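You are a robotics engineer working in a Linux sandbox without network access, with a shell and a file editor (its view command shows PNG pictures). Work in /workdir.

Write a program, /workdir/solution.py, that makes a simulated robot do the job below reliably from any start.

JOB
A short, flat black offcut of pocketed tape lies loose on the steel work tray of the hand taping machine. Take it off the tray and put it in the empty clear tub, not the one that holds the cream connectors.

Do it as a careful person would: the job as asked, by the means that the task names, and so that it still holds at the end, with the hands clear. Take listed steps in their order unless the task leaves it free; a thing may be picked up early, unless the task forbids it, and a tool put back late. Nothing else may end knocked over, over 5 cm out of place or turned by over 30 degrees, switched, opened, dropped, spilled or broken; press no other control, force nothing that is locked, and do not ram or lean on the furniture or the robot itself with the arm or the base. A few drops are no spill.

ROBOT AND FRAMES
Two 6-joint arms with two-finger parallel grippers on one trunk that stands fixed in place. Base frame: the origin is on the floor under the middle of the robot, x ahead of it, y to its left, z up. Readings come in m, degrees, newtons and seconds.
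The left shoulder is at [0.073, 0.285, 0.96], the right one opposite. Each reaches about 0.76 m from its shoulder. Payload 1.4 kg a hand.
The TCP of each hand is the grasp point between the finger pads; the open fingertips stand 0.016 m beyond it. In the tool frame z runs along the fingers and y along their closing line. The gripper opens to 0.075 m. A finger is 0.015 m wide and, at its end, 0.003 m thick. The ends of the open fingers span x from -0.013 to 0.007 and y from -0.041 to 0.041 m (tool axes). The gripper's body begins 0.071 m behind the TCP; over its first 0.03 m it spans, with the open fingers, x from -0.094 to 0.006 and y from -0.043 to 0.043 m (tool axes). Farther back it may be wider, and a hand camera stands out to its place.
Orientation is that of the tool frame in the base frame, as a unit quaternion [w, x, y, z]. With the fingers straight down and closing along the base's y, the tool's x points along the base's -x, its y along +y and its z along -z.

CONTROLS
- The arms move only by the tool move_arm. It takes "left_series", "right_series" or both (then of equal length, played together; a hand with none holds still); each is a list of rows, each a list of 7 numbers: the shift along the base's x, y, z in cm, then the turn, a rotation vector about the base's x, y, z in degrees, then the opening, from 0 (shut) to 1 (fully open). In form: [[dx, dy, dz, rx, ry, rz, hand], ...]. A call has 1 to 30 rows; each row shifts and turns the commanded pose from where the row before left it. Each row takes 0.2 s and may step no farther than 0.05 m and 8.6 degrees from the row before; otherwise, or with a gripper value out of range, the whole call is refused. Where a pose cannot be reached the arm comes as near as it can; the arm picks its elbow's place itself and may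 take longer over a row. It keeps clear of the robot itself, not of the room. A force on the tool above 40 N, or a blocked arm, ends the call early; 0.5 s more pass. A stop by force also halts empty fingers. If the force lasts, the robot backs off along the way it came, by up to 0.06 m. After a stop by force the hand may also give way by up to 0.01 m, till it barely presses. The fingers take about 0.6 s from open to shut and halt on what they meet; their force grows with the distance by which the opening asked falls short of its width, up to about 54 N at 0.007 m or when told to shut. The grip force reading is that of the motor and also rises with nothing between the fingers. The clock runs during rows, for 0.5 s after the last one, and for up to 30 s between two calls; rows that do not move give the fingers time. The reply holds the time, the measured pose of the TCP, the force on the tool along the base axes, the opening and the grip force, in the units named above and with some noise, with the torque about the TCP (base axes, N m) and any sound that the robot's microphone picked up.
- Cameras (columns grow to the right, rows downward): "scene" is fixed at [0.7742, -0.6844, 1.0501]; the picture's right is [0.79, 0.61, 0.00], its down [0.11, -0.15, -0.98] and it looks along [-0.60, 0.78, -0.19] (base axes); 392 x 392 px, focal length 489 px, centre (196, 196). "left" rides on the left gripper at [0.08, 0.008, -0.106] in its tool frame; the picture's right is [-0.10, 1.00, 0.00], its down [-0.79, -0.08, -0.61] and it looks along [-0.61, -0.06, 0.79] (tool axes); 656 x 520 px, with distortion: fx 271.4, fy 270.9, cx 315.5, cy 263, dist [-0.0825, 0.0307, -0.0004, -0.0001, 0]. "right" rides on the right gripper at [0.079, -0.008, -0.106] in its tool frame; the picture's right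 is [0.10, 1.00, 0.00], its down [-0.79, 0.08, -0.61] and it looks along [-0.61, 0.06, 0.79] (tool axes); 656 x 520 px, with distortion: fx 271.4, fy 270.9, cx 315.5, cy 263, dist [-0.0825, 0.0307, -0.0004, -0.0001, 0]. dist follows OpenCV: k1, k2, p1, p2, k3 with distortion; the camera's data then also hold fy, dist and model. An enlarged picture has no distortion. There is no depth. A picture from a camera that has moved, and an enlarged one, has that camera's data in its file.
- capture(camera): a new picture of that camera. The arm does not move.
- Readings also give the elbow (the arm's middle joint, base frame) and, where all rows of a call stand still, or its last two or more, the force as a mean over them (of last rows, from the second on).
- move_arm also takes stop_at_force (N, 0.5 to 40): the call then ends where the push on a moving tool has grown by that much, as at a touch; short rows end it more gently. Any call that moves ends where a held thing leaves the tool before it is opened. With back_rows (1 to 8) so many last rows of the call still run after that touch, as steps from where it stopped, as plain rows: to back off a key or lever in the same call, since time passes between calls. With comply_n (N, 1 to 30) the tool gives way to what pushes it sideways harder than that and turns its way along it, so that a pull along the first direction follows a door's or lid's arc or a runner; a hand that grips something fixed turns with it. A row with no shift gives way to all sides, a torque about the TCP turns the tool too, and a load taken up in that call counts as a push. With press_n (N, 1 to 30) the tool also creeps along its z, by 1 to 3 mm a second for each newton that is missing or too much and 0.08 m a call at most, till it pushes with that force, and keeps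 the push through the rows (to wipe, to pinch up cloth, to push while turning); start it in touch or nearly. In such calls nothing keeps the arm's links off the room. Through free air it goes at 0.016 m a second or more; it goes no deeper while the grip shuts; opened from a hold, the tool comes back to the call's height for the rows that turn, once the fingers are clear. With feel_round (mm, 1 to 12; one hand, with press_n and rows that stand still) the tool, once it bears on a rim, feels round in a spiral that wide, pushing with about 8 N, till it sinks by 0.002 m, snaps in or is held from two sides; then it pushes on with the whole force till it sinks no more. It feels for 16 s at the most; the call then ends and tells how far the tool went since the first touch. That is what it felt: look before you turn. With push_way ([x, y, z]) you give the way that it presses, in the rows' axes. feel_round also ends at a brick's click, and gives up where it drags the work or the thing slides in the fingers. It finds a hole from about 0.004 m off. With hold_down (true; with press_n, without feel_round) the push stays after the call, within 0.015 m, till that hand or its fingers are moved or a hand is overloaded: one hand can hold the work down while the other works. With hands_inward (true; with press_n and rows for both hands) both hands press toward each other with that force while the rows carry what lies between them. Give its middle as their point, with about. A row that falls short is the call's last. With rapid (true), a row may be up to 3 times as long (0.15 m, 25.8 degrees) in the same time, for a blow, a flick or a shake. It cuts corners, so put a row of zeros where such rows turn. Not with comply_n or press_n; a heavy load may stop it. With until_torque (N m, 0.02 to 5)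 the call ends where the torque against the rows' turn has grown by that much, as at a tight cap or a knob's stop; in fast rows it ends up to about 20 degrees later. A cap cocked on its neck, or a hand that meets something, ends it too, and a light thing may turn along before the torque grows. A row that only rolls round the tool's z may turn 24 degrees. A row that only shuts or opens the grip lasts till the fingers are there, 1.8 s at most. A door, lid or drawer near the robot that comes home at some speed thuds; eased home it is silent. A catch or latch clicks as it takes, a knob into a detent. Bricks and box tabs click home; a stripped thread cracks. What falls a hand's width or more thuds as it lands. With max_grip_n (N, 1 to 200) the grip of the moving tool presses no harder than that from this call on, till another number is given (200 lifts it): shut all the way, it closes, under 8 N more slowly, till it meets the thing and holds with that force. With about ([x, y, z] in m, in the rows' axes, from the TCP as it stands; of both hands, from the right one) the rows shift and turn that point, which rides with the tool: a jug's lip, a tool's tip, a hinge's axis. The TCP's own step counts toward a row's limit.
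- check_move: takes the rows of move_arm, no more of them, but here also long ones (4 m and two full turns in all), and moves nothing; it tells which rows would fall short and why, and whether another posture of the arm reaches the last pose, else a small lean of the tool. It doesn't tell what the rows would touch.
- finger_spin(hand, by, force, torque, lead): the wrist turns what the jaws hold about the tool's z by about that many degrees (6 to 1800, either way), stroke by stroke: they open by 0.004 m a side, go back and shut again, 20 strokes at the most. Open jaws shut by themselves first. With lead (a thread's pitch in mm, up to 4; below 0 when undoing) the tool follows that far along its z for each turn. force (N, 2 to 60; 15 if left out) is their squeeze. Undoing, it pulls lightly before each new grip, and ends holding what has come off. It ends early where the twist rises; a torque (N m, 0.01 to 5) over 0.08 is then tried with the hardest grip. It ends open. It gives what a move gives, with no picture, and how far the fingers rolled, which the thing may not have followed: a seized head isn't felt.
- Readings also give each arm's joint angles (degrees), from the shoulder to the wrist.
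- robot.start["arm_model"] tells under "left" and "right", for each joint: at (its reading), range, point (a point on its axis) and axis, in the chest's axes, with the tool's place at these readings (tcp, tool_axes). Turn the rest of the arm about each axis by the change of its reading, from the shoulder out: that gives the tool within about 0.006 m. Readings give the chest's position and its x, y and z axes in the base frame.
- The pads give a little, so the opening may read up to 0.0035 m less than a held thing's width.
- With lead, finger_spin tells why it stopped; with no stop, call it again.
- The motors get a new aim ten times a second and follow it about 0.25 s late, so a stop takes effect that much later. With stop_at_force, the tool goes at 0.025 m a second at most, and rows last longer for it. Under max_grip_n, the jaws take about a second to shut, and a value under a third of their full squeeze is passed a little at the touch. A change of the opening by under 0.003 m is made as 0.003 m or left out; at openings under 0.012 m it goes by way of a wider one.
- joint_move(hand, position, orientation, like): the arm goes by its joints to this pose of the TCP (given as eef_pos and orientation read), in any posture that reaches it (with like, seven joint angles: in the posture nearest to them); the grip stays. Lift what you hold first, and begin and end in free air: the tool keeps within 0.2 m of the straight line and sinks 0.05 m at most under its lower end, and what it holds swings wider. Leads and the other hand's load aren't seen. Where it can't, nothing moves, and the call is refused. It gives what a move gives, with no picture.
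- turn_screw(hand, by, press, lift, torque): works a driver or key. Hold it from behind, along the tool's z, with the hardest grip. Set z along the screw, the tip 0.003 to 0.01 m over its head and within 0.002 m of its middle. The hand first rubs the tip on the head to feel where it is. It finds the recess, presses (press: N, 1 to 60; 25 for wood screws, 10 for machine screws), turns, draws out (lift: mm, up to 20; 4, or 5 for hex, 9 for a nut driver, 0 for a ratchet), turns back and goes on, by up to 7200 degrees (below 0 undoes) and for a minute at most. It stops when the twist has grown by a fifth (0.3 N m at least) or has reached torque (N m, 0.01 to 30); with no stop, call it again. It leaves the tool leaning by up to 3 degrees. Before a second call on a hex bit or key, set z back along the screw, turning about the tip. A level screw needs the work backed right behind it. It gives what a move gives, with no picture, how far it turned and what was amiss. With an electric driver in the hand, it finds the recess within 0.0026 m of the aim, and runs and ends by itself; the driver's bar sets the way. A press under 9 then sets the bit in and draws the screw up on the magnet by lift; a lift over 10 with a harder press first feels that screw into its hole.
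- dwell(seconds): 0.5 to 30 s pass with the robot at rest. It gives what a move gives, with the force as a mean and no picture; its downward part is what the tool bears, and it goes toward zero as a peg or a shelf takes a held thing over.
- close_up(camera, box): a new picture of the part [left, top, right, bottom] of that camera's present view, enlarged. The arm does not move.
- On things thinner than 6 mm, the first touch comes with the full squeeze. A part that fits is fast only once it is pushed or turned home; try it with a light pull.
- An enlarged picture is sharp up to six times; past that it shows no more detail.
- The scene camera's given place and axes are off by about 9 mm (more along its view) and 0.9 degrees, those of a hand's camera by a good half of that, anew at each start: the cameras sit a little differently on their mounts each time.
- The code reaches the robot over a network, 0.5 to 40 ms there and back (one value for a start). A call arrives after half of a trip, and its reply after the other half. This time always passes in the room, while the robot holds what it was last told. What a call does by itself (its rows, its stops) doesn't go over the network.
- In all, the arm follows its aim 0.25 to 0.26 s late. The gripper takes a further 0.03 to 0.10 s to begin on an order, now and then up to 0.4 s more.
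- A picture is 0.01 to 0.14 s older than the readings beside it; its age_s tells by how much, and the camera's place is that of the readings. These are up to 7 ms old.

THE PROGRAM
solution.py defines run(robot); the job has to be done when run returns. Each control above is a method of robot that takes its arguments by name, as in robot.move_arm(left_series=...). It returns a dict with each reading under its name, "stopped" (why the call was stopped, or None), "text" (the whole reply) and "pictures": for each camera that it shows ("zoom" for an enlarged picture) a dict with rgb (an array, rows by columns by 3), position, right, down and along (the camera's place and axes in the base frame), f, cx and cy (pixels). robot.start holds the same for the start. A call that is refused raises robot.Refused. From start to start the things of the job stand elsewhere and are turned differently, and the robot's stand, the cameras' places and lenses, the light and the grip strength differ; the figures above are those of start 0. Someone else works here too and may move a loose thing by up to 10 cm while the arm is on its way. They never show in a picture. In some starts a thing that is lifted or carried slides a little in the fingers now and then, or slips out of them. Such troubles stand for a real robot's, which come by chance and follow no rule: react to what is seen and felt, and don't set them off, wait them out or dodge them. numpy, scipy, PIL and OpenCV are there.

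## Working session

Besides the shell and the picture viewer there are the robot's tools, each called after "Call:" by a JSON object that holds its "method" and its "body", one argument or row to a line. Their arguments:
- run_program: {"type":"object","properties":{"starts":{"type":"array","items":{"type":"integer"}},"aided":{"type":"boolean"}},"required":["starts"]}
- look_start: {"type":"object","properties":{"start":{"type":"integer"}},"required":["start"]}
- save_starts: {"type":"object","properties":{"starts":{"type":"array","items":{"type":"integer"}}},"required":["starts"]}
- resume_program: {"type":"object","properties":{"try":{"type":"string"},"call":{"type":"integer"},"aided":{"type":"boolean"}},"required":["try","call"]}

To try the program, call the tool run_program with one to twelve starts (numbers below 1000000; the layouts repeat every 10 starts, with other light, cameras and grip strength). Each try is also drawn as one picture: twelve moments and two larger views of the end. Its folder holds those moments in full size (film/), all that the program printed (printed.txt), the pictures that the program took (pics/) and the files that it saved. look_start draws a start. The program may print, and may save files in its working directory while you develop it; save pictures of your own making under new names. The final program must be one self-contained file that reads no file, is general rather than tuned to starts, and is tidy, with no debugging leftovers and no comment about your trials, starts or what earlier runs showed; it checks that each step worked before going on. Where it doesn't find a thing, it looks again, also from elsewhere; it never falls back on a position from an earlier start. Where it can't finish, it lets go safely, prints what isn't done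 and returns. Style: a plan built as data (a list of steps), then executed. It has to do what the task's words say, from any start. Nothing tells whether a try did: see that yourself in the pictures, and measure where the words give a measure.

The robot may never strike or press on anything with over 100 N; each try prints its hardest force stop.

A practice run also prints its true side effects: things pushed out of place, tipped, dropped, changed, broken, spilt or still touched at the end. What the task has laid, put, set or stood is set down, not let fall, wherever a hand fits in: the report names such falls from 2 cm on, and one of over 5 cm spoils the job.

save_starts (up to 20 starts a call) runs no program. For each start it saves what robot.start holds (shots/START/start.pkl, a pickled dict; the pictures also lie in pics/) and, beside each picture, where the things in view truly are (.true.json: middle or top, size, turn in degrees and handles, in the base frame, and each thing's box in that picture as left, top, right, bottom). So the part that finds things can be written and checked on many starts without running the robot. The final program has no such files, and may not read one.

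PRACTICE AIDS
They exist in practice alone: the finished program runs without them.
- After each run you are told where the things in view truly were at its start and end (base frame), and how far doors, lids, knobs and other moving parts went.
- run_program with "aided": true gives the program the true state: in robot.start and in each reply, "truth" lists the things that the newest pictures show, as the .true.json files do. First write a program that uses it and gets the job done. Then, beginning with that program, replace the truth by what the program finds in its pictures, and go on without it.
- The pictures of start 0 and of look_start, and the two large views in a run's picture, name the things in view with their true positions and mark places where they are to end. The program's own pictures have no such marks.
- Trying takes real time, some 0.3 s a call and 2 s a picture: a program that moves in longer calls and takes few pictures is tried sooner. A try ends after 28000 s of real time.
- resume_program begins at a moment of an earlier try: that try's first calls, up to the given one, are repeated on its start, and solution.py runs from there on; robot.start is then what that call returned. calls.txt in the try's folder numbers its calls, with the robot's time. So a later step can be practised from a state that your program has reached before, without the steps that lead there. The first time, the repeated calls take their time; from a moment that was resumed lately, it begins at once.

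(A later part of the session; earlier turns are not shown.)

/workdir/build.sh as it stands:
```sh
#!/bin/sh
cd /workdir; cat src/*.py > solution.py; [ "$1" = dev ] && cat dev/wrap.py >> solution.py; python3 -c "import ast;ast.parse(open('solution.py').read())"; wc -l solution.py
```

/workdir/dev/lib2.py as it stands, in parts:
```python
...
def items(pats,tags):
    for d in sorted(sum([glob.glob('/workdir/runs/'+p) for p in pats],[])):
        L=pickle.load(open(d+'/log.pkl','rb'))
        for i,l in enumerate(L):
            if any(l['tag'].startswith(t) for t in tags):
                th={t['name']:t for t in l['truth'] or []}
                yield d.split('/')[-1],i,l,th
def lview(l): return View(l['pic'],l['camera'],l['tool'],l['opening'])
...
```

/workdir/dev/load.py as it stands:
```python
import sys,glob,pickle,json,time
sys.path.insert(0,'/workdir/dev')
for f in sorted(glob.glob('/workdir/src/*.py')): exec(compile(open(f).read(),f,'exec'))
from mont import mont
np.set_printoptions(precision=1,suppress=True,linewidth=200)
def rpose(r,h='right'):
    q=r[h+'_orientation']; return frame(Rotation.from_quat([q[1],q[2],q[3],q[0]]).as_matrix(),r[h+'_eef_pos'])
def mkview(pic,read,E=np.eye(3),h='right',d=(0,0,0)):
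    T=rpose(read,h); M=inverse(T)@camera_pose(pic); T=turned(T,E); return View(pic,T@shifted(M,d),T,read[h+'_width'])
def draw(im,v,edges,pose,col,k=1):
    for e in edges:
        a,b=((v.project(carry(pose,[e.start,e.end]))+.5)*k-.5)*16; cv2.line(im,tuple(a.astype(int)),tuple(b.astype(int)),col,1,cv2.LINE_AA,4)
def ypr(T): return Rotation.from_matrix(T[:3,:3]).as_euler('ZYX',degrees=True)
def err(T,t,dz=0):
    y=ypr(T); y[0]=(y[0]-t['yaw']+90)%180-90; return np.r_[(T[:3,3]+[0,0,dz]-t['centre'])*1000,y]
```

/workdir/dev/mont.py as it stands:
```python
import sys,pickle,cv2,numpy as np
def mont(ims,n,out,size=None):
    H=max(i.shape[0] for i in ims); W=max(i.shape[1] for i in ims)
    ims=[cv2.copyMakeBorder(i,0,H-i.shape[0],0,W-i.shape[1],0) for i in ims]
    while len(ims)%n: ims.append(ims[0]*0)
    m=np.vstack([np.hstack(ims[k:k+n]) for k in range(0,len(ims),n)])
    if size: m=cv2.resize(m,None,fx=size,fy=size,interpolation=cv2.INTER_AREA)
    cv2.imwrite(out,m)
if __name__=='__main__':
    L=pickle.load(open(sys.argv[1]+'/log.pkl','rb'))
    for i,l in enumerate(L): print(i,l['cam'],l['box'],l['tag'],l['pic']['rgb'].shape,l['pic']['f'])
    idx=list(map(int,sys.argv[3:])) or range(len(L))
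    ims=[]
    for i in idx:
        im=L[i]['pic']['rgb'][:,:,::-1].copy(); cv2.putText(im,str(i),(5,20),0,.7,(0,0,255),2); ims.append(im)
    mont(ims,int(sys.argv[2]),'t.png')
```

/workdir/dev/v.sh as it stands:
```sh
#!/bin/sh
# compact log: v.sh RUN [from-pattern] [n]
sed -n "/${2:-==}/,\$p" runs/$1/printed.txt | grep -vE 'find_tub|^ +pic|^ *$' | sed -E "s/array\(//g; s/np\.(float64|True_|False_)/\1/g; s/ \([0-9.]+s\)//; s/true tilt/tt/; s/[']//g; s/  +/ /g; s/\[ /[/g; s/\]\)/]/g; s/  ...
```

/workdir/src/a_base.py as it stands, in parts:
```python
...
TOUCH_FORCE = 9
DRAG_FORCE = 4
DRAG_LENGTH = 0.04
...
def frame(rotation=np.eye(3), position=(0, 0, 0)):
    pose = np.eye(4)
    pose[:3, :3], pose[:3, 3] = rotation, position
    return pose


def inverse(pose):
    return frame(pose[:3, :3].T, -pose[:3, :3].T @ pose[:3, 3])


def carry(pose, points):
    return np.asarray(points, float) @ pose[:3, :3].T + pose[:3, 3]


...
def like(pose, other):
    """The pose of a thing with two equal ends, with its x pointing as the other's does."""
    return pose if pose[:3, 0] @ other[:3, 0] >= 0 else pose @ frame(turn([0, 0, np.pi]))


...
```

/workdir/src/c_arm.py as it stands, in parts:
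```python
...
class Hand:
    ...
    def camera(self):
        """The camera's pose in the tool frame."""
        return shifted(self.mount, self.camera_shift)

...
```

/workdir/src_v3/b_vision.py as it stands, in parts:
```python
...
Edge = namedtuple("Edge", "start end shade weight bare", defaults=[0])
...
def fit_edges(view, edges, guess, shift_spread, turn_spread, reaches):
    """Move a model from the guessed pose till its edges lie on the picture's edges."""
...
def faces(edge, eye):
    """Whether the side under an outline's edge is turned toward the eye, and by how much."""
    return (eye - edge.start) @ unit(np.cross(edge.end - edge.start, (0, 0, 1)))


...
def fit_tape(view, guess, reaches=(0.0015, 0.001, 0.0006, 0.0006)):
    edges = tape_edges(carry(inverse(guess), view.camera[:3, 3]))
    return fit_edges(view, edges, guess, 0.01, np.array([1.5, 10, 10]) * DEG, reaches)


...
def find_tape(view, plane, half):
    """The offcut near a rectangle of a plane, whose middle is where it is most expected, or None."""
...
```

```bash
cd /workdir; dev/v.sh 013_start64 '== choose' 62 | grep -v 'find_tape' | cut -c1-150; echo; dev/v.sh 013_start65 '== choose' 66 | grep -E 'GAP|HEM|drag|best_hold|mv r 18'| cut -c1-150
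```

```text
== choose a hold
Setback in choose a hold: hem in
HEM [32. 0. 0.]
 mv r 3 t=15.9 cmd [0. 0. 0.] [0. 0. 0.] pos [440.1 -97.4 952.3] F [-3.8, -2.5, -1.9] 
 mv r 21 t=20.7 cmd [8.3 -0.6 -121.8] [-17.9 -13.2 88.8] pos [446.2 -97.6 823.7] F [4.5, 3.1, -1.4] 
 see_tape_again (tip in tape, [0.7, 2.7, 73.7], cam, [-1.9, 4.3, -2.7], float64(0.63))
 mv r 7 t=23.8 cmd [-0.8 -4.1 -44.5] [-1. 0.6 -0.4] pos [447.9 -99. 790. ] F [0.7, 0.4, 2.1] 
 see_tape_again (tip in tape, [-0.1, 1.3, 40.2], cam, [-1.9, 4.3, -2.7], float64(0.63))
 mv r 5 t=25.6 cmd [-0. -0.7 -18.3] [-0.4 0. -0.2] pos [448.7 -99.6 772.5] F [0.0, 0.0, 1.5] 
 see_tape_again (tip in tape, [-1.6, -0.3, 22.6], cam, [-1.9, 4.3, -2.7], float64(0.63))
 mv r 7 t=27.9 cmd [-2. 1.7 -21.2] [0.4 0.4 0.1] pos [447.7 -99. 754.7] F [-1.5, -1.6, 3.7] 
 mv r 18 t=32.1 cmd [32. 0. 0.] [0. 0. 0.] pos [478.7 -97.6 753.8] F [-5.4, -2.1, 5.8] 
 mv r 11 t=34.8 cmd [5.1 3.3 108.8] [0.7 -1.1 -0. ] pos [479.7 -100.1 837.7] F [-0.2, 0.0, -2.0] 
 mv r 4 t=36.1 cmd [-1. 2.5 14.6] [-0.3 -0.9 0.1] pos [478.8 -98.3 851. ] F [1.4, -0.5, -2.6] 
== survey the tray
 mv r 21 t=40.9 cmd [-40.3 -1.1 101.1] [18.5 12.5 -88.8] pos [440. -96.4 957. ] F [-0.5, -0.9, -1.0] 
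 lies_in (False_, low wall 65.3 z 1.4 | high wall 48.1 z 1.4..7.4 | ypr [-13.9 0. 0. ]
== choose a hold
GAP [5.9]
Setback in choose a hold: no hold on the offcut leaves the hand enough room
 best_drag ([-14.5, 4.4, 18.4], [180., 0., -164.], [-34.6, -20. , 0. ])
 mv r 3 t=51.3 cmd [0. 0. 0.] [0. 0. 0.] pos [440.2 -96.1 958.9] F [4.4, 0.5, 1.6] 
 mv r 21 t=56.1 cmd [38.6 -14.4 -141.5] [-18. -10.4 88.9] pos [480.7 -110.7 825.2] F [1.5, 0.4, 1.4] 
 see_tape_again (tip in tape, [-15.9, -1.3, 76.9], cam, [-1.9, 4.3, -2.7], float64(0.63))
 mv r 7 t=58.4 cmd [-3.4 0.6 -41.5] [-0.1 1.2 0.9] pos [478. -110.9 784.8] F [-1.7, -1.4, 1.1] 
 see_tape_again (tip in tape, [-16.6, 1.1, 35.8], cam, [-1.9, 4.3, -2.7], float64(0.63))
 mv r 4 t=60.2 cmd [-0. 0.8 -14.6] [0.4 -0. -0.3] pos [477.4 -110.3 768.7] F [-1.9, -2.3, 1.6] 
 mv r 3 t=61.3 cmd [4.4 1.9 10.1] [0.7 -0.9 -0.2] pos [477.6 -110.3 770. ] F [-0.3, -0.5, -1.4] 
 see_tape_again (tip in tape, [-16.3, 1.5, 20.3], cam, [-1.9, 4.3, -2.7], float64(0.63))
 mv r 7 t=63.7 cmd [-3.9 -2.1 -27.9] [-0.4 1. 0. ] pos [479. -108.8 754.8] F [-1.5, -0.6, 3.3] 
 mv r 18 t=67.8 cmd [-34.6 -20. 0. ] [0. 0. 0.] pos [477. -111.4 751.9] F [3.7, 2.6, 7.4] 
 mv r 11 t=70.5 cmd [5.9 3.6 110.8] [0.7 -1.2 0. ] pos [443.9 -128.1 826.4] F [0.2, -0.8, -2.5] 
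 mv r 6 t=72.3 cmd [32.6 17.8 25.8] [2.8 -7.5 0.4] pos [476.1 -108.9 852.6] F [0.0, -0.9, -1.1] 
== survey the tray
 mv r 21 t=77.1 cmd [-38. 10.2 93.1] [19.9 22.4 -87.4] pos [439.6 -97.6 952.9] F [-5.2, -2.4, -1.8] 
 lies_in (False_, low wall 54.2 z 1.4 | high wall 79.9 z 1.4..7.4 | ypr [165.7 0. 0. ]
== choose a hold
GAP [17.6]
 best_hold ([38.8, -0. , 13.5], [180., 6., 180.])
== approach the offcut
 mv r 21 t=86.6 cmd [32. -47.1 -134.7] [-8.3 8.4 -90.7] pos [473.6 -141.8 821.9] F [-1.5, 0.0, 1.0] 
== line up over the offcut
 see_tape_again (tip in tape, [41.1, 3.7, 67.8], cam, [-1.5, 4.3, -3.2], float64(0.79))
 mv r 7 t=89.0 cmd [-4.1 2.2 -36. ] [-0.7 0.2 0.1] pos [471.4 -141.8 788.5] F [0.8, -0.3, 0.9] 
 see_tape_again (tip in tape, [42.8, 2.6, 34.8], cam, [-1.5, 4.3, -3.1], float64(0.81))
 mv r 5 t=91.0 cmd [-2.7 2.9 -17.2] [-0.2 0. 0.8] pos [468.7 -138.4 770.4] F [-1.4, -0.7, 0.8] 
 see_tape_again (tip in tape, [39.4, 0.4, 16.6], cam, [-1.6, 4.3, -3.1], float64(0.83))
== grip the offcut
 mv r 9 t=93.8 cmd [-1.1 -1. -26.6] [0.5 0.3 -0.2] pos [469.6 -139.1 752.1] F [0.1, -0.5, 5.2] 
 mv r 3 t=94.9 cmd [-1.5 0.3 -3.9] [-0.4 -0. 0.3] pos [468.9 -137.7 752.1] F [-0.1, -1.7, 5.4] 
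 mv r 3 t=97.6 cmd [0. 0. 0.] [0. 0. 0.] pos [472. -137.1 751.6] F [2.5, 0.3, 6.6] 

HEM [36. 0. 0.]
 mv r 18 t=32.9 cmd [36. 0. 0.] [0. 0. 0.] pos [491.4 -76.5 757.8] F [-5.8, -2.8, 5.5] 
GAP [9.4]
 best_drag ([-0.5, -4.4, 18.4], [0., 0., -164.], [-38.6, 10.4, 0. ])
 mv r 18 t=68.3 cmd [-38.6 10.4 0. ] [0. 0. 0.] pos [485.2 -69.5 756.5] F [4.6, 0.0, 7.2] 
GAP [29.8]
 best_hold ([7.4, -0. , 13.8], [180., 11., 180.])
```

View /workdir/runs/013_start64/film.png

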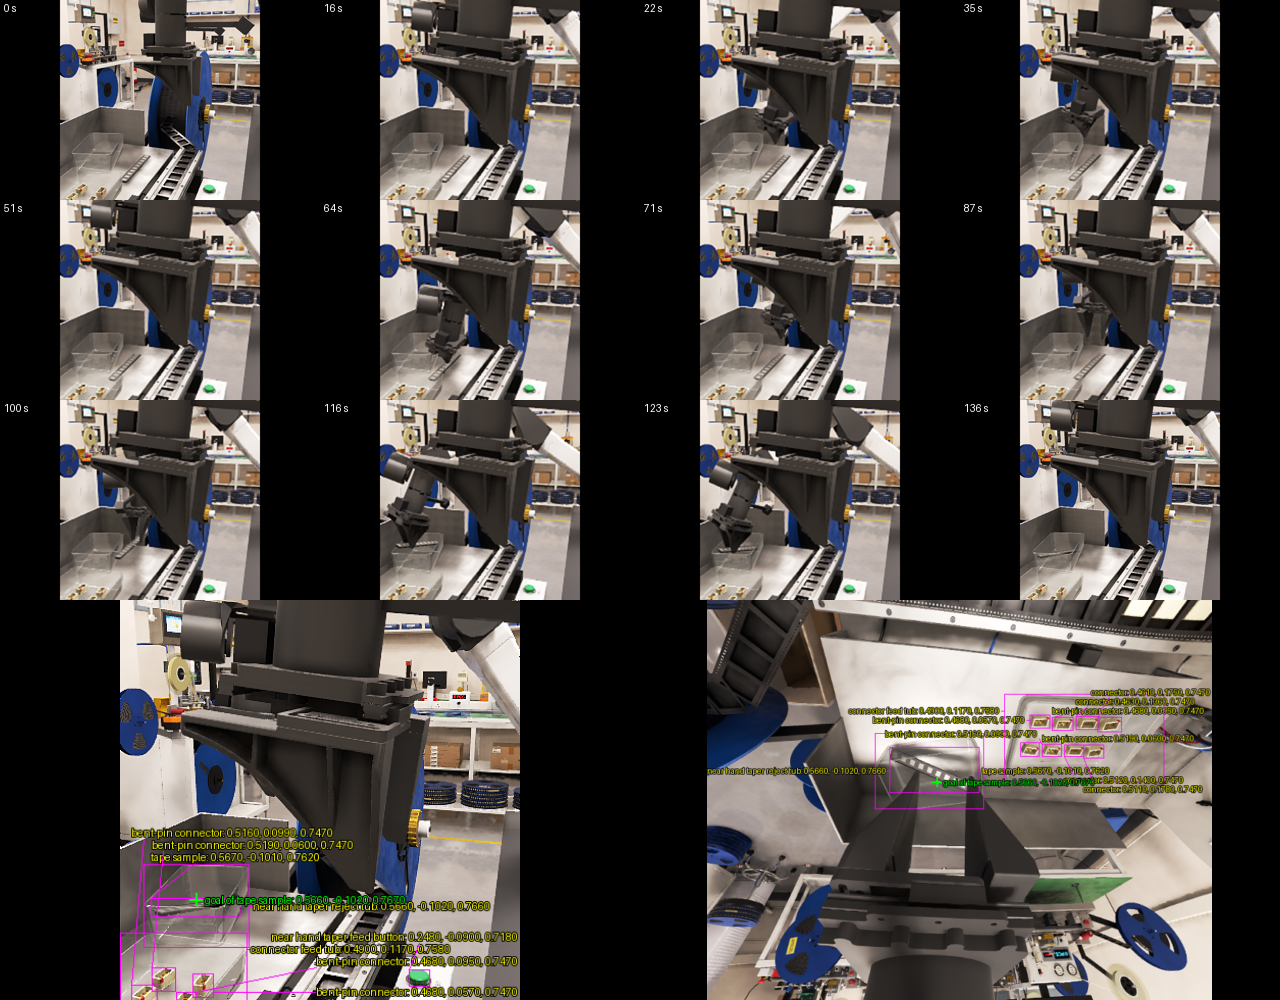

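```bash
cd /workdir; python3 - <<'E'
import pickle,numpy as np
for d in ('013_start64','013_start65'):
    M=pickle.load(open(f'runs/{d}/mv.pkl','rb'))
    for i,(k,r,s) in enumerate(M):
        if 'press_n' in k:
            for j in (i-1,i,i+1): print(d,j,M[j][1]['t'],M[j][1]['right_eef_pos'],M[j][1]['right_joint angles'],M[j][1]['right_force'],M[j][1]['right_ft_torque'])
    print([r['text'] for k,r,s in M if 'press_n' in k][-1][:900])
    L=pickle.load(open(f'runs/{d}/log.pkl','rb'))
    print([(i,t['centre'],t['yaw']) for i,e in enumerate(L) for t in e['truth'] if t['name']=='tape sample' and e['box'] is None])
E
```

```text
013_start64 6 27.9 [0.4477, -0.099, 0.7547] [34.6, 46.6, 0.0, 93.9, 28.7, 96.5, -55.5] [-1.5, -1.6, 3.7] [-0.02, 0.05, 0.02]
013_start64 7 32.1 [0.4787, -0.0976, 0.7538] [32.8, 51.5, 0.0, 84.7, 32.6, 96.9, -57.5] [-5.4, -2.1, 5.8] [-0.04, 0.06, -0.03]
013_start64 8 34.8 [0.4797, -0.1001, 0.8377] [32.2, 43.6, 0.0, 78.2, 47.7, 96.2, -57.7] [-0.2, 0.0, -2.0] [-0.04, -0.07, -0.04]
013_start64 16 63.7 [0.479, -0.1088, 0.7548] [31.3, 50.2, 0.0, 86.9, 31.7, 95.7, -59.1] [-1.5, -0.6, 3.3] [0.01, 0.09, 0.02]
013_start64 17 67.8 [0.477, -0.1114, 0.7519] [31.7, 45.4, 0.0, 99.0, 16.7, 97.3, -59.4] [3.7, 2.6, 7.4] [0.04, -0.05, 0.01]
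013_start64 18 70.5 [0.4439, -0.1281, 0.8264] [31.5, 34.7, 0.0, 96.3, 38.1, 95.9, -58.9] [0.2, -0.8, -2.5] [-0.03, -0.05, -0.01]
t: 67.8
left_eef_pos: [0.2202, 0.2526, 1.0013]
left_orientation: [0.048, 0.018, 0.999, -0.002]
left_force: [1.0, -1.2, 0.9]
left_mean force: [0.61, -1.01, 0.37]
left_ft_torque: [-0.03, 0.04, 0.03]
left_width: 0.0749
left_finger_force: 0.0
left_joint angles: [14.4, -18.3, 0.0, 114.3, 78.6, 91.1, 12.4]
left_elbow: [-0.0009, 0.3159, 1.2108]
right_eef_pos: [0.477, -0.1114, 0.7519]
right_orientation: [0.144, -0.695, 0.697, -0.1]
right_force: [3.7, 2.6, 7.4]
right_mean force: [3.64, 2.8, 7.2]
right_ft_torque: [0.04, -0.05, 0.01]
right_width: 0.0
right_finger_force: 0.0
right_joint angles: [31.7, 45.4, 0.0, 99.0, 16.7, 97.3, -59.4]
right_elbow: [0.2371, -0.1911, 1.1449]
right joints allow a turn about the tool's z of: [180.0, -50.0]
chest position: [0.0, 0.0003, 0.96]
chest axes: [[1.0, 0.0, 0.0001], [0.0, 1.0, -0.0001], [-0.0001, 0.0001, 1.0]]
[(0, [0.45, -0.093, 0.739], -90.0), (3, [0.45, -0.093, 0.739], -90.0), (7, [0.481, -0.091, 0.739], -90.0), (13, [0.468, -0.099, 0.739], -90.0)]
013_start65 7 28.8 [0.4564, -0.0779, 0.7582] [36.9, 49.8, 0.0, 87.4, 29.9, 101.4, -39.0] [-0.9, -1.1, 3.8] [0.0, 0.12, 0.08]
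013_start65 8 32.9 [0.4914, -0.0765, 0.7578] [34.8, 55.5, 0.0, 76.6, 34.3, 102.0, -41.0] [-5.8, -2.8, 5.5] [-0.1, 0.0, -0.06]
013_start65 9 35.4 [0.49, -0.078, 0.8366] [34.6, 48.8, 0.0, 69.8, 48.9, 101.4, -41.1] [-0.3, 0.4, -2.6] [-0.03, -0.09, -0.03]
013_start65 18 64.2 [0.4912, -0.0752, 0.7601] [34.5, 55.2, 0.0, 76.3, 35.0, 100.4, -41.4] [-0.9, -0.6, 0.9] [-0.04, 0.03, -0.01]
013_start65 19 68.3 [0.4852, -0.0695, 0.7565] [37.2, 52.6, 0.0, 84.6, 24.7, 106.4, -39.3] [4.6, 0.0, 7.2] [-0.13, 0.02, 0.05]
013_start65 20 71.1 [0.4531, -0.0664, 0.821] [38.2, 44.0, 0.0, 81.9, 41.5, 101.5, -37.7] [1.4, 0.2, -2.7] [0.0, -0.04, 0.01]
t: 68.3
left_eef_pos: [0.2199, 0.2525, 1.0025]
left_orientation: [0.031, 0.039, 0.999, -0.018]
left_force: [0.6, 0.1, 0.9]
left_mean force: [0.17, -0.44, -0.07]
left_ft_torque: [0.05, -0.04, 0.0]
left_width: 0.0749
left_finger_force: 0.1
left_joint angles: [12.8, -16.8, 0.0, 113.3, 79.7, 88.6, 8.5]
left_elbow: [0.005, 0.3119, 1.2131]
right_eef_pos: [0.4852, -0.0695, 0.7565]
right_orientation: [0.153, -0.587, 0.782, -0.143]
right_force: [4.6, 0.0, 7.2]
right_mean force: [4.88, -0.37, 8.32]
right_ft_torque: [-0.13, 0.02, 0.05]
right_width: 0.0
right_finger_force: 0.0
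right_joint angles: [37.2, 52.6, 0.0, 84.6, 24.7, 106.4, -39.3]
right_elbow: [0.2431, -0.1608, 1.1198]
right joints allow a turn about the tool's z of: [160.0, -80.0]
chest position: [-0.0001, -0.0, 0.96]
chest axes: [[1.0, 0.0, 0.0001], [0.0, 1.0, 0.0], [-0.0001, 0.0, 1.0]]
[(0, [0.464, -0.087, 0.739], -105.0), (3, [0.464, -0.087, 0.739], -105.0), (7, [0.496, -0.085, 0.739], -105.0), (13, [0.476, -0.08, 0.739], -105.0)]
```

```bash
cd /workdir; sed -i 's/^DRAG_FORCE = 4/DRAG_FORCE = 1/' src/a_base.py; sed -i 's/^HEM=5/HEM=2/' dev/wrap.py; ./build.sh dev
```

```text
1379 solution.py
```

Call:
{"method": "run_program", "body": {
  "starts": [74,68],
  "aided": true
}}

```text
start 74: the program ran to its end; ended at 212 s after 118 calls; force stops 0; side effects: near taper spare tub was pushed out of place; picture: runs/014_start74/film.png
truly, at the start (base frame, m): tape sample middle [0.45, -0.093, 0.739], turned -90.0 degrees; near hand taper reject tub middle [0.567, -0.099, 0.766], turned 104.0 degrees; near hand taper feed button middle [0.248, -0.09, 0.718], slid to -0.0 (shut 0.0, open 0.004); bent-pin connector middle [0.468, 0.057, 0.747], turned -83.0 degrees; bent-pin connector middle [0.468, 0.095, 0.747], turned -84.0 degrees; connector middle [0.463, 0.136, 0.747], turned -84.0 degrees; connector feed tub middle [0.49, 0.117, 0.758], turned -86.0 degrees; connector middle [0.461, 0.175, 0.747], turned -77.0 degrees; bent-pin connector middle [0.519, 0.06, 0.747], turned -95.0 degrees; bent-pin connector middle [0.516, 0.099, 0.747], turned -91.0 degrees; connector middle [0.512, 0.14, 0.747], turned -86.0 degrees; connector middle [0.511, 0.178, 0.747], turned -77.0 degrees
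truly, at the end (base frame, m): tape sample middle [0.55, -0.15, 0.762], turned -99.0 degrees; near hand taper reject tub middle [0.549, -0.152, 0.766], turned 110.0 degrees; bent-pin connector middle [0.468, 0.057, 0.747], turned -83.0 degrees; bent-pin connector middle [0.519, 0.06, 0.747], turned -95.0 degrees; bent-pin connector middle [0.468, 0.095, 0.747], turned -84.0 degrees; bent-pin connector middle [0.516, 0.099, 0.747], turned -91.0 degrees; connector feed tub middle [0.49, 0.117, 0.758], turned -86.0 degrees; near hand taper feed button middle [0.248, -0.09, 0.718], slid to -0.0 (shut 0.0, open 0.004); connector middle [0.463, 0.136, 0.747], turned -84.0 degrees; connector middle [0.512, 0.14, 0.747], turned -86.0 degrees; connector middle [0.461, 0.175, 0.747], turned -77.0 degrees; connector middle [0.511, 0.178, 0.747], turned -77.0 degrees
truly, parts that move: near hand taper feed button slides from 0 (shut) to 4 (open) mm: -0 at the start, -0 to -0 on the way, -0 at the end; near hand taper sealing head slides from 0 (shut) to 11 (open) mm: -0 at the start, -0 to -0 on the way, -0 at the end
w 34.6 0.0  
      mv r 8 t=205.4 cmd [ 3.1  1.2 79.2] [ 0.4 -1.   0. ] pos [ 547.3 -121.5  844.6] F [5.7, 1.9, -1.6] w 34.6 0.1  
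      mv r 4 t=206.7 cmd [ 4.7  1.9 11.4] [ 0.8 -1.5 -0. ] pos [ 551.5 -120.4  854.7] F [-0.3, 0.9, -1.7] w 34.6 0.1  
== check that it lies in the tub
    pic 37 [116, 0, 641, 416]
     find_tape ('err[ 3.4 -3.  -3.8  0.4 13.9 -0.4] true tilt 14', '0.71 0.76') (0.4s)
     find_tub ('err[ 2.8 -2.7 -5.1  0.8 -0.1  0.1] true tilt 0', '0.53 0.65') (0.4s)
     see_tub err[ 2.8 -2.7 -5.1  0.8 -0.1  0.1] true tilt 0 (0.4s)
     lies_in (np.True_, 'low wall -0.5 z 5.0 | high wall -1.0 z 43.5..49.5 | ypr [150.7  13.9  -0.4]') (0.0s)
      mv r 21 t=212.3 cmd [-109.3   23.3   96. ] [  2.2  20.7 -77.6] pos [445.9 -97.7 956.1] F [2.6, 0.7, -0.2] w 34.6 0.1  
Done: the offcut lies in the empty tub.
SETBACKS ['hem in', 'the offcut did not go under the rim', 'the offcut did not go under the rim', 'the tub is no longer where it was', 'the tub is no longer where it was']

start 68: the program ran to its end; ended at 92 s after 46 calls; force stops 0; side effects: none; picture: runs/014_start68/film.png
truly, at the start (base frame, m): tape sample middle [0.462, -0.065, 0.739], turned -77.0 degrees; near hand taper reject tub middle [0.575, 0.023, 0.766], turned -93.0 degrees; near hand taper feed button middle [0.248, -0.04, 0.718], slid to -0.0 (shut 0.0, open 0.004); bent-pin connector middle [0.468, 0.188, 0.747], turned -83.0 degrees; bent-pin connector middle [0.468, 0.226, 0.747], turned -84.0 degrees; connector middle [0.463, 0.267, 0.747], turned -84.0 degrees; connector feed tub middle [0.49, 0.248, 0.758], turned -86.0 degrees; bent-pin connector middle [0.519, 0.191, 0.747], turned -95.0 degrees; bent-pin connector middle [0.516, 0.23, 0.747], turned -91.0 degrees; connector middle [0.461, 0.306, 0.747], turned -77.0 degrees; connector middle [0.512, 0.271, 0.747], turned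 -86.0 degrees; connector middle [0.511, 0.309, 0.747], turned -77.0 degrees
truly, at the end (base frame, m): tape sample middle [0.577, 0.024, 0.762], turned 115.0 degrees; near hand taper reject tub middle [0.575, 0.025, 0.766], turned -94.0 degrees; bent-pin connector middle [0.468, 0.188, 0.747], turned -83.0 degrees; near hand taper feed button middle [0.248, -0.04, 0.718], slid to -0.0 (shut 0.0, open 0.004); bent-pin connector middle [0.519, 0.191, 0.747], turned -95.0 degrees; bent-pin connector middle [0.468, 0.226, 0.747], turned -84.0 degrees; bent-pin connector middle [0.516, 0.23, 0.747], turned -91.0 degrees; connector middle [0.463, 0.267, 0.747], turned -84.0 degrees; connector feed tub middle [0.49, 0.248, 0.758], turned -86.0 degrees; connector middle [0.461, 0.306, 0.747], turned -77.0 degrees; connector middle [0.512, 0.271, 0.747], turned -86.0 degrees; connector middle [0.511, 0.309, 0.747], turned -77.0 degrees
truly, parts that move: near hand taper feed button slides from 0 (shut) to 4 (open) mm: -0 at the start, -0 to -0 on the way, -0 at the end
ray([-31.1,  -0.4,  -1.2]), array([ -0.5,   5.6, 180. ])) (0.4s)
== release it
      mv r 3 t=83.7 cmd [0. 0. 0.] [0. 0. 0.] pos [576.2  -3.9 780.2] F [-1.4, -0.9, 2.7] w 34.5 0.0  
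      mv r 9 t=86.1 cmd [ 5.1  3.1 96.1] [ 0.8 -1.3  0. ] pos [573.   -6.  845.9] F [1.4, -0.1, -2.1] w 34.5 0.1  
      mv r 4 t=87.4 cmd [ 3.2  2.2 16.8] [ 0.9 -1.5  0.1] pos [575.8  -3.8 863.4] F [1.3, 1.0, -1.8] w 34.5 0.0  
== check that it lies in the tub
    pic 16 [0, 0, 498, 395]
     find_tape ('err[ 1.1 -5.7 -4.1  0.5 15.7 -0.9] true tilt 14', '0.62 0.70') (0.4s)
     find_tub ('err[ 1.8 -5.9 -4.2 -0.5  2.1 -0.5] true tilt 0', '0.64 0.60') (0.5s)
     see_tub err[ 1.8 -5.9 -4.2 -0.5  2.1 -0.5] true tilt 0 (0.5s)
     lies_in (np.True_, 'low wall -0.8 z 1.4 | high wall -0.6 z 44.7..50.8 | ypr [29.9 15.7 -0.9]') (0.0s)
      mv r 17 t=92.3 cmd [-133.3  -41.8   90.3] [-5.9 20.5 62.4] pos [444.8 -40.8 957.7] F [3.0, 2.1, -0.9] w 34.5 0.1  
Done: the offcut lies in the empty tub.
SETBACKS ['hem in']
```

```bash
cd /workdir; dev/v.sh 014_start74 'GAP' 150 | grep -vE 'see_tape_again' | sed -E 's/ t=[0-9.]+//; s/ cmd (\[[^]]*\]) \[[^]]*\]/ \1/' | cut -c1-140 | head -100; python3 - <<'E'
import pickle
L=pickle.load(open('/workdir/runs/014_start74/log.pkl','rb'))
for i,e in enumerate(L):
    th={t['name']:t for t in e['truth']}
    print(i,e['tag'][:8],*[(th[n]['centre'],th[n]['yaw'],th[n].get('tilt')) for n in('tape sample','near hand taper reject tub') if n in th])
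E
```

```text
GAP [13.1]
 best_hold ([40.5, -0. , 13. ], [180., 0., 180.])
== approach the offcut
 mv r 21 [16. 32.1 -136.3] pos [455.1 -57.2 821.7] F [-0.3, -1.4, 2.0] 
== line up over the offcut
 find_tape (err[-0.1 -4.3 -1.7 0.3 0.6 0.4] tt 0, 0.76 0.86)
 mv r 7 [-5.9 1.3 -36.4] pos [450.6 -55.7 786.2] F [0.3, -0.5, 2.5] 
 find_tape (err[-0.1 -4. -1.5 0.2 0.7 0.2] tt 0, 0.66 0.79)
 mv r 4 [-0.8 -2.2 -17.4] pos [447.9 -58.1 765.3] F [-1.6, -0.8, 1.1] 
 mv r 3 [4.5 3.4 10.5] pos [448.7 -58. 764.9] F [3.5, 3.0, -1.6] 
 mv r 3 [0.9 1.9 5.7] pos [448.4 -57. 769.6] F [0.3, 0.5, -0.8] 
 find_tape (err[0.5 -3.9 -1.2 0. 0.6 0.2] tt 0, 0.64 0.79)
== grip the offcut
 mv r 9 [-0.6 -2. -33.2] pos [454. -53.8 752.8] F [-0.6, -1.2, 2.6] 
 mv r 4 [-4.4 -3.2 -4.9] pos [454. -54.4 752.5] F [-3.7, -1.8, 2.9] 
 mv r 3 [0. 0. 0.] pos [449.9 -55.4 752.1] F [-5.5, -2.4, 3.5] 
== lift the offcut
 mv r 9 [5.9 4.2 85.7] pos [449.6 -56. 815.8] F [0.0, 0.1, -1.7] 
 mv r 3 [0.1 0.8 11.6] pos [450.6 -55.4 829.8] F [-0.6, -1.0, -1.6] 
 find_tape (err[1.7 -53.2 -2. 0.5 0.1 -0.3] tt 0, 0.76 0.45)
== carry it to the empty tub
 choose_placing ([-1, 1], 32, yaw, 76, hold, [-90.8, -0.4, 15.7], [-0.5, 0. , 180. ])
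 sighting_pose ([28.8, 4.4, 7. ], [-103.2, 16. , 32. ])
 mv r 12 [106.3 -15.8 51.4] pos [558.7 -68.7 880.3] F [2.7, 2.0, 0.7] 
 find_tape (err[-4.2 -50.6 -19.3 0.7 15.4 32.3] tt 35, 0.62 0.45)
 look_into_tub (low wall 12.8 z 80.4 | high wall -12.0 z 122.9..140.2 | ypr [152.4 15.4 32.5], tip, [-90.4, -0.4, -0.4], [-0.5, 0.2, 180. ])
 see_tub err[5.6 -7.8 -4.9 -0. -0. 0.2] tt 0
== lower one end into the tub
 mv r 6 [5.2 30.4 -9.4] pos [566.2 -40.6 882.5] F [0.2, 1.2, 0.0] 
 mv r 9 [-5.3 -10.9 -42. ] pos [560.2 -47.9 845.4] F [-1.1, 0.5, 2.3] 
 find_tape (err[-3.6 -50.5 -19.2 1.5 16.1 31.8] tt 35, 0.64 0.45)
 look_into_tub (low wall -8.3 z 46.1 | high wall 2.2 z 90.5..107.6 | ypr [152.5 16.1 32. ], tip, [-90.4, -0.4, -0.6], [-0.5, 0.1, 180. ])
 see_tub err[6.3 -7.1 -5.7 0.1 0.1 0.1] tt 0
== seat it under the rim
 mv r 6 [-1.8 -4.4 -18.8] pos [557.8 -52.3 824.2] F [-0.7, -0.7, 1.6] 
 mv r 5 [-0. -2.3 -4.3] pos [557. -54.8 814.2] F [1.5, 2.6, -0.6] 
 mv r 4 [-4.5 -4.8 -20.4] pos [560.4 -54.4 813.1] F [-0.1, -0.2, 4.9] 
 mv r 6 [-4.2 -2. -15.2] pos [564.8 -52.9 812. ] F [-3.5, -0.9, 7.1] 
 find_tape (err[-2.6 -49.8 -21.5 1.6 17.8 34.6] tt 38, 0.65 0.45)
 look_into_tub (low wall 0.0 z 8.5 | high wall -3.4 z 57.5..75.2 | ypr [153.6 17.8 34.7], tip, [-90.4, -0.4, -0.7], [-0.4, -0.1, 180. ])
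Setback in seat it under the rim: the offcut did not go under the rim
 mv r 8 [4.8 3. 85.2] pos [551. -62.6 852.5] F [-0.5, 0.3, -2.4] 
 mv r 5 [13.6 10.1 31.5] pos [565. -53.1 884.3] F [5.0, 2.5, -0.9] 
== carry it to the empty tub
 choose_placing ([-1, 1], 32, yaw, 77, hold, [-90.9, -0.4, 15.3], [-0.4, -0.1, 180. ])
 sighting_pose ([28.8, 4.4, 7. ], [-102.4, 16. , 32. ])
 mv r 6 [-6.4 -18.5 -8.8] pos [560. -70.2 878.4] F [5.1, 3.1, 0.3] 
 find_tape (err[-3.1 -50.5 -19.5 1.2 16.4 32. ] tt 35, 0.61 0.45)
 look_into_tub (low wall 11.1 z 78.7 | high wall -13.3 z 124.0..141.1 | ypr [152.2 16.4 32.2], tip, [-90.3, -0.5, -0.7], [-0.4, 0. , 180. ])
 see_tub err[6.7 -5.5 -5.7 1.4 -0. 0.3] tt 0
== lower one end into the tub
 mv r 7 [2.4 25.3 -0.6] pos [562.2 -43.1 878.2] F [11.4, 6.7, 0.0] 
 mv r 9 [-6.4 -9.1 -46.6] pos [557.1 -51.6 844.9] F [0.2, 0.1, 0.6] 
 find_tape (err[-1.1 -50.4 -19.8 1. 16.2 32. ] tt 35, 0.64 0.45)
 look_into_tub (low wall -8.6 z 46.2 | high wall 1.8 z 90.9..108.0 | ypr [152.6 16.2 32.1], tip, [-90.3, -0.4, -0.6], [-0.5, 0.1, 180. ])
 see_tub err[7.4 -5.2 -6.3 1.6 -0. 0.3] tt 0
== seat it under the rim
 mv r 6 [-3.4 -5. -21.7] pos [554. -56.4 824.7] F [-1.6, -0.7, 2.0] 
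 mv r 5 [-1.2 -3.8 -11.9] pos [554. -58.7 813.9] F [-0.2, 0.3, 1.9] 
 mv r 5 [-2. -2.4 -12.5] pos [558.8 -57.1 812.7] F [1.0, 1.6, 3.5] 
 mv r 6 [-5.6 -3.2 -15.4] pos [562.4 -56. 811.7] F [-3.6, -0.9, 5.8] 
 find_tape (err[-0.5 -50.1 -22. 1. 17.9 34.9] tt 38, 0.64 0.45)
 look_into_tub (low wall -0.1 z 8.6 | high wall -2.6 z 57.9..75.7 | ypr [153.5 17.9 35. ], tip, [-90.4, -0.4, -0.7], [-0.4, -0.1, 180. ])
Setback in seat it under the rim: the offcut did not go under the rim
 mv r 9 [4.8 3. 85.7] pos [546.5 -65.9 852. ] F [-0.5, -0.1, -1.4] 
 mv r 6 [15.4 11. 32.2] pos [561.6 -54. 883.9] F [1.6, 0.4, -0.7] 
== carry it to the empty tub
 choose_placing ([-1, 1], 32, yaw, 80, hold, [-90.9, -0.4, 15.3], [-0.4, -0.1, 180. ])
 sighting_pose ([-8.3, 15.3, 24.5], [-100., 16., 32.])
 mv r 7 [-0.1 10.6 15.5] pos [565. -44.3 914.4] F [-5.1, -3.3, -0.8] 
 find_tape (err[-1.8 -48.8 -20. 1. 16.8 32.9] tt 36, 0.61 0.45)
 look_into_tub (low wall -14.6 z 114.3 | high wall 6.3 z 160.6..178.0 | ypr [152.5 16.8 33.1], tip, [-90.3, -0.5, -0.6], [-0.4, 0.2, 180. ])
Setback in carry it to the empty tub: the tub is no longer where it was
 mv r 10 [-111.4 -8.7 -92.3] pos [454.6 -53.4 822.9] F [-4.3, -4.3, -0.3] 
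 mv r 7 [-1.7 -2.6 -42.8] pos [455.7 -54.2 795.7] F [-0.2, -0.2, 6.3] 
 mv r 8 [-1.2 -1. -43.2] pos [456.7 -57.1 761.6] F [0.9, -0.7, 8.9] 
 mv r 4 [-3.4 3.8 -9.1] pos [456.1 -58.3 751.5] F [3.1, 1.9, 9.4] 
 mv r 3 [0. 0. 0.] pos [460.9 -58.2 751.6] F [3.7, 0.8, 9.0] 
 mv r 11 [4.2 2.9 109.6] pos [450. -53.1 824. ] F [0.7, 0.4, -2.7] 
 mv r 5 [10.9 -5.2 28.8] pos [460.7 -53.9 857. ] F [-0.2, 1.0, -0.9] 
== survey the tray
 mv r 21 [-25.5 -35.4 94.8] pos [437.3 -87.9 952. ] F [4.3, 0.8, -0.2] 
 find_tape (err[3.4 -6.1 -2.5 0.1 -0.4 -0.5] tt 0, 0.69 1.00)
 lies_in (False_, low wall 76.2 z -0.0 | high wall 57.9 z -0.0..6.0 | ypr [162.5 0. 0. ]
== choose a hold
GAP [2.7]
 best_hold ([-40.5, 0. , 13. ], [0., 0., 180.])
== approach the offcut
 mv r 21 [22.7 23.9 -140.3] pos [461.1 -64.4 822.7] F [-0.1, 0.8, 1.5] 
== line up over the offcut
 find_tape (err[-0.6 -3.9 -1.8 0.3 -0.5 -0.1] tt 0, 0.76 0.86)
 mv r 7 [-4.6 2.2 -37.6] pos [457.3 -62.9 785.8] F [0.4, 0.4, 1.3] 
 find_tape (err[-0.3 -3.5 -2.2 0.4 -0.7 -0.2] tt 0, 0.66 0.80)
 mv r 5 [0.6 -1.3 -16.7] pos [457.5 -62.9 768.5] F [-0.3, -1.7, 1.7] 
 find_tape (err[0.4 -3.9 -2.5 0.2 -0.6 -0.2] tt 0, 0.63 0.79)
== grip the offcut
 mv r 9 [-0.3 -1.2 -27.9] pos [457.6 -63.8 751.8] F [-3.6, -2.6, 6.3] 
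 mv r 4 [0.6 0.4 -5.3] pos [457.7 -63.9 751.6] F [3.1, 3.2, 7.6] 
 mv r 3 [0. 0. 0.] pos [455.3 -63.8 751.5] F [0.7, 2.2, 8.3] 
== lift the offcut
0 survey t ([0.45, -0.093, 0.739], -90.0, 0) ([0.567, -0.099, 0.766], 104.0, 0)
1 survey t ([0.45, -0.093, 0.739], -90.0, 0) ([0.567, -0.099, 0.766], 104.0, 0)
2 survey t ([0.45, -0.093, 0.739], -90.0, 0) ([0.567, -0.099, 0.766], 104.0, 0)
3 choose a ([0.45, -0.093, 0.739], -90.0, 0) ([0.545, -0.13, 0.766], 105.0, 0)
4 survey t ([0.45, -0.093, 0.739], -90.0, 0) ([0.545, -0.13, 0.766], 105.0, 0)
5 survey t ([0.45, -0.093, 0.739], -90.0, 0) ([0.545, -0.13, 0.766], 105.0, 0)
6 survey t ([0.45, -0.093, 0.739], -90.0, 0) ([0.545, -0.13, 0.766], 105.0, 0)
7 approach ([0.45, -0.093, 0.739], -90.0, 0) ([0.545, -0.13, 0.766], 105.0, 0)
8 line up  ([0.45, -0.093, 0.739], -90.0, 0) ([0.545, -0.13, 0.766], 105.0, 0)
9 line up  ([0.45, -0.093, 0.739], -90.0, 0) ([0.545, -0.13, 0.766], 105.0, 0)
10 line up  ([0.45, -0.093, 0.739], -90.0, 0) ([0.545, -0.13, 0.766], 105.0, 0)
11 lift the ([0.45, -0.093, 0.816], -90.0, 0) ([0.545, -0.13, 0.766], 105.0, 0)
12 carry it ([0.552, -0.102, 0.863], -104.0, 35) ([0.545, -0.13, 0.766], 105.0, 0)
13 lower on ([0.554, -0.081, 0.827], -104.0, 35) ([0.545, -0.13, 0.766], 105.0, 0)
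14 seat it  ([0.56, -0.086, 0.794], -103.0, 38) ([0.55, -0.128, 0.766], 102.0, 0)
15 carry it ([0.553, -0.103, 0.86], -104.0, 35) ([0.544, -0.136, 0.766], 106.0, 0)
16 lower on ([0.552, -0.085, 0.827], -101.0, 35) ([0.544, -0.136, 0.766], 106.0, 0)
17 seat it  ([0.559, -0.089, 0.794], -100.0, 38) ([0.549, -0.132, 0.766], 103.0, 0)
18 carry it ([0.561, -0.079, 0.896], -101.0, 36) ([0.543, -0.14, 0.766], 107.0, 0)
19 survey t ([0.458, -0.1, 0.739], -90.0, 0) ([0.545, -0.143, 0.766], 108.0, 0)
20 survey t ([0.458, -0.1, 0.739], -90.0, 0) ([0.545, -0.143, 0.766], 108.0, 0)
21 survey t ([0.458, -0.1, 0.739], -90.0, 0) ([0.545, -0.143, 0.766], 108.0, 0)
22 line up  ([0.458, -0.1, 0.739], -90.0, 0) ([0.545, -0.143, 0.766], 108.0, 0)
23 line up  ([0.458, -0.1, 0.739], -90.0, 0) ([0.545, -0.143, 0.766], 108.0, 0)
24 line up  ([0.458, -0.1, 0.739], -90.0, 0) ([0.545, -0.143, 0.766], 108.0, 0)
25 lift the ([0.457, -0.099, 0.816], -88.0, 0) ([0.545, -0.143, 0.766], 108.0, 0)
26 carry it ([0.558, -0.082, 0.832], -100.0, 32) ([0.545, -0.143, 0.766], 108.0, 0)
27 survey t ([0.458, -0.11, 0.739], -87.0, 0) ([0.55, -0.15, 0.766], 110.0, 0)
28 survey t ([0.458, -0.11, 0.739], -87.0, 0) ([0.55, -0.15, 0.766], 110.0, 0)
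29 survey t ([0.458, -0.11, 0.739], -87.0, 0) ([0.55, -0.15, 0.766], 110.0, 0)
30 line up  ([0.458, -0.11, 0.739], -87.0, 0) ([0.55, -0.15, 0.766], 110.0, 0)
31 line up  ([0.458, -0.11, 0.739], -87.0, 0) ([0.55, -0.15, 0.766], 110.0, 0)
32 line up  ([0.458, -0.11, 0.739], -87.0, 0) ([0.55, -0.15, 0.766], 110.0, 0)
33 lift the ([0.455, -0.109, 0.813], -86.0, 0) ([0.55, -0.15, 0.766], 110.0, 0)
34 carry it ([0.556, -0.14, 0.85], -98.0, 20) ([0.55, -0.15, 0.766], 110.0, 0)
35 lower on ([0.548, -0.142, 0.8], -97.0, 19) ([0.55, -0.15, 0.766], 110.0, 0)
36 seat it  ([0.548, -0.151, 0.767], -97.0, 20) ([0.549, -0.152, 0.766], 110.0, 0)
37 check th ([0.55, -0.15, 0.762], -99.0, 14) ([0.549, -0.152, 0.766], 110.0, 0)
```

```bash
cd /workdir; grep -rl "spare" shots start0 runs --include=*.json --include=*.txt | head; cat shots/*/pics/*.true.json | grep -o '"name": "[^"]*"' | sort | uniq -c | sort -rn | head -30; python3 dev/mont.py runs/014_start74 3 3 11 18 25 26 33 >/dev/null; python3 -c "
import cv2;i=cv2.imread('t.png');cv2.imwrite('t.png',cv2.resize(i,None,fx=.7,fy=.7,interpolation=cv2.INTER_AREA))"; sed -n '/== choose/,/GAP/p' runs/014_start74/printed.txt | cut -c1-170 | head -20
```

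```text
    240 "name": "connector"
    240 "name": "bent-pin connector"
     60 "name": "tape sample"
     60 "name": "near hand taper reject tub"
     60 "name": "near hand taper feed button"
     60 "name": "connector feed tub"
      6 "name": "near hand taper carrier tape reel"
== choose a hold
Setback in 'choose a hold': hem in
HEM [35.  0.  0.]
      mv r 3 t=16.1 cmd [0. 0. 0.] [0. 0. 0.] pos [440.1 -89.2 951.5] F [-2.0, -1.9, -0.9] w 0.0 0.0  
      mv r 21 t=20.8 cmd [   5.5   -9.1 -121.7] [-26.2 -21.2  86.3] pos [443.9 -97.8 826.1] F [4.0, 3.2, -0.1] w 0.0 0.1  
    pic 3 None
     find_tub ('err[ 3.  -2.4 -7.4  0.5  0.4  0.2] true tilt 0', '0.58 0.71') (0.6s)
      mv r 5 t=23.1 cmd [ 2.3  1.7 30.9] [ 0.4 -0.5 -0. ] pos [444.9 -97.1 852.4] F [0.0, -1.6, -2.4] w 0.0 0.0  
== survey the tray
      mv r 21 t=27.9 cmd [-9.   5.4 91.5] [ 25.   21.7 -86.7] pos [436.  -90.1 953.6] F [-5.8, -3.4, -1.9] w 74.6 0.0  
    pic 4 None
    pic 5 [119, 0, 475, 282]
     find_tape ('err[ 3.6 -5.7 -2.4  0.   0.2  0.4] true tilt 0', '0.70 1.00') (0.4s)
     find_tub ('err[ 0.4 -6.2  3.3  0.5 -1.1  0.9] true tilt 0', '0.39 0.97') (1.0s)
     find_tub ('err[ 3.5 -6.2 -1.8 -0.9  1.  -0.5] true tilt 0', '0.58 0.89') (1.8s)
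    pic 6 [150, 125, 347, 281]
     lies_in (np.False_, 'low wall 66.1 z 0.1 | high wall 74.4 z 0.1..6.1 | ypr [-14.3   0.    0. ]') (0.0s)
== choose a hold
GAP [13.1]
== choose a hold
```

View /workdir/t.png

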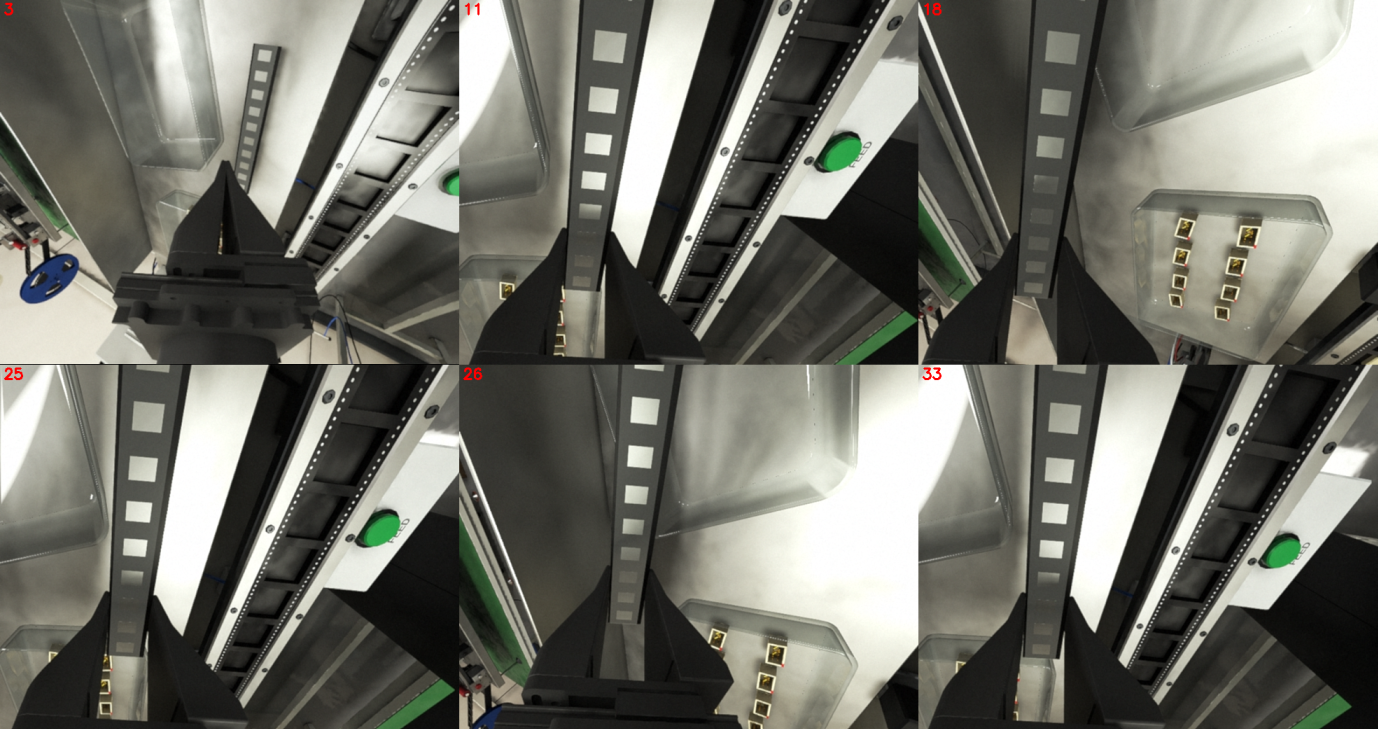

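```bash
cd /workdir; ls runs | tr '\n' ' '; cat > dev/t27.py <<'E'
exec(open('/workdir/dev/lib2.py').read())
ENDS=[Edge(np.array([s*.080,-s*.007,.003]),np.array([s*.080,s*.007,.003]),-1,1) for s in(1,-1)]
def ends(v,pose):
    eye=carry(inverse(pose),v.camera[:3,3]); out=[]
    for e in ENDS:
        d=np.array([0,0,.006*(faces(e,eye)>0)])
        f=fit_edges(v,[e._replace(start=e.start-d,end=e.end-d)],pose,1,1,()); out.append(f.score if f.seen else np.nan)
    return out
D=[]
for d,i,l,th in items(['01[1-4]*'],['lift','carry','lower','seat','line','check','choose']):
    if 'tape sample' not in th or l['box'] is None or l['tape'] is None: continue
    v=lview(l); g=l['tool']@inverse(l['hold']) if l['held'] else l['tape']
    f=find_tape(v,g,(.11,.04))
    if f is None: print('none',d,i); continue
    p=like(f.pose,g); e=(np.array(th['tape sample']['centre'])-p[:3,3]); 
    n0=0
    if abs(e@p[:3,0])>.014: n0=round(e@p[:3,0]/.016); print('off',d,i,l['tag'],(e@p[:3,:3]*1000).round())
    p=p@frame(position=(n0*.016,0,0)); R=[]
    for n in range(-3,4):
        f=fit_tape(v,p@frame(position=(n*.016,0,0))); R.append([f.score,f.seen,*ends(v,f.pose)])
    D.append((d,i,l['tag'][:5],np.array(R),f))
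pickle.dump([x[:4] for x in D],open('dev/ends.pkl','wb')); print(len(D))
E
python3 dev/t27.py
```

```text
002_start6 003_start6 004_start7 005_start7 006_start7 007_start0 007_start2 007_start3 007_start5 007_start8 007_start9 008_start6 008_start9 009_start20 009_start21 009_start22 009_start23 009_start24 009_start25 009_start27 009_start28 010_start31 010_start32 010_start33 010_start35 010_start38 011_start41 011_start42 011_start43 011_start44 011_start45 011_start48 012_start50 012_start51 012_start52 012_start53 012_start54 012_start55 012_start56 012_start57 012_start58 012_start59 013_start64 013_start65 014_start68 014_start74 none 011_start43 5
off 014_start74 11 lift the offcut [-53.  -1.   2.]
off 014_start74 12 carry it to the empty tub [-53.  -4.   8.]
off 014_start74 13 lower one end into the tub [-53.  -4.   8.]
off 014_start74 14 seat it under the rim [-54.  -3.   9.]
off 014_start74 15 carry it to the empty tub [-53.  -4.   8.]
off 014_start74 16 lower one end into the tub [-53.  -4.   8.]
off 014_start74 17 seat it under the rim [-54.  -3.   9.]
off 014_start74 18 carry it to the empty tub [-52.  -3.   8.]
off 014_start74 25 lift the offcut [-52.  -1.   2.]
off 014_start74 26 carry it to the empty tub [-51.  -3.   8.]
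204
```

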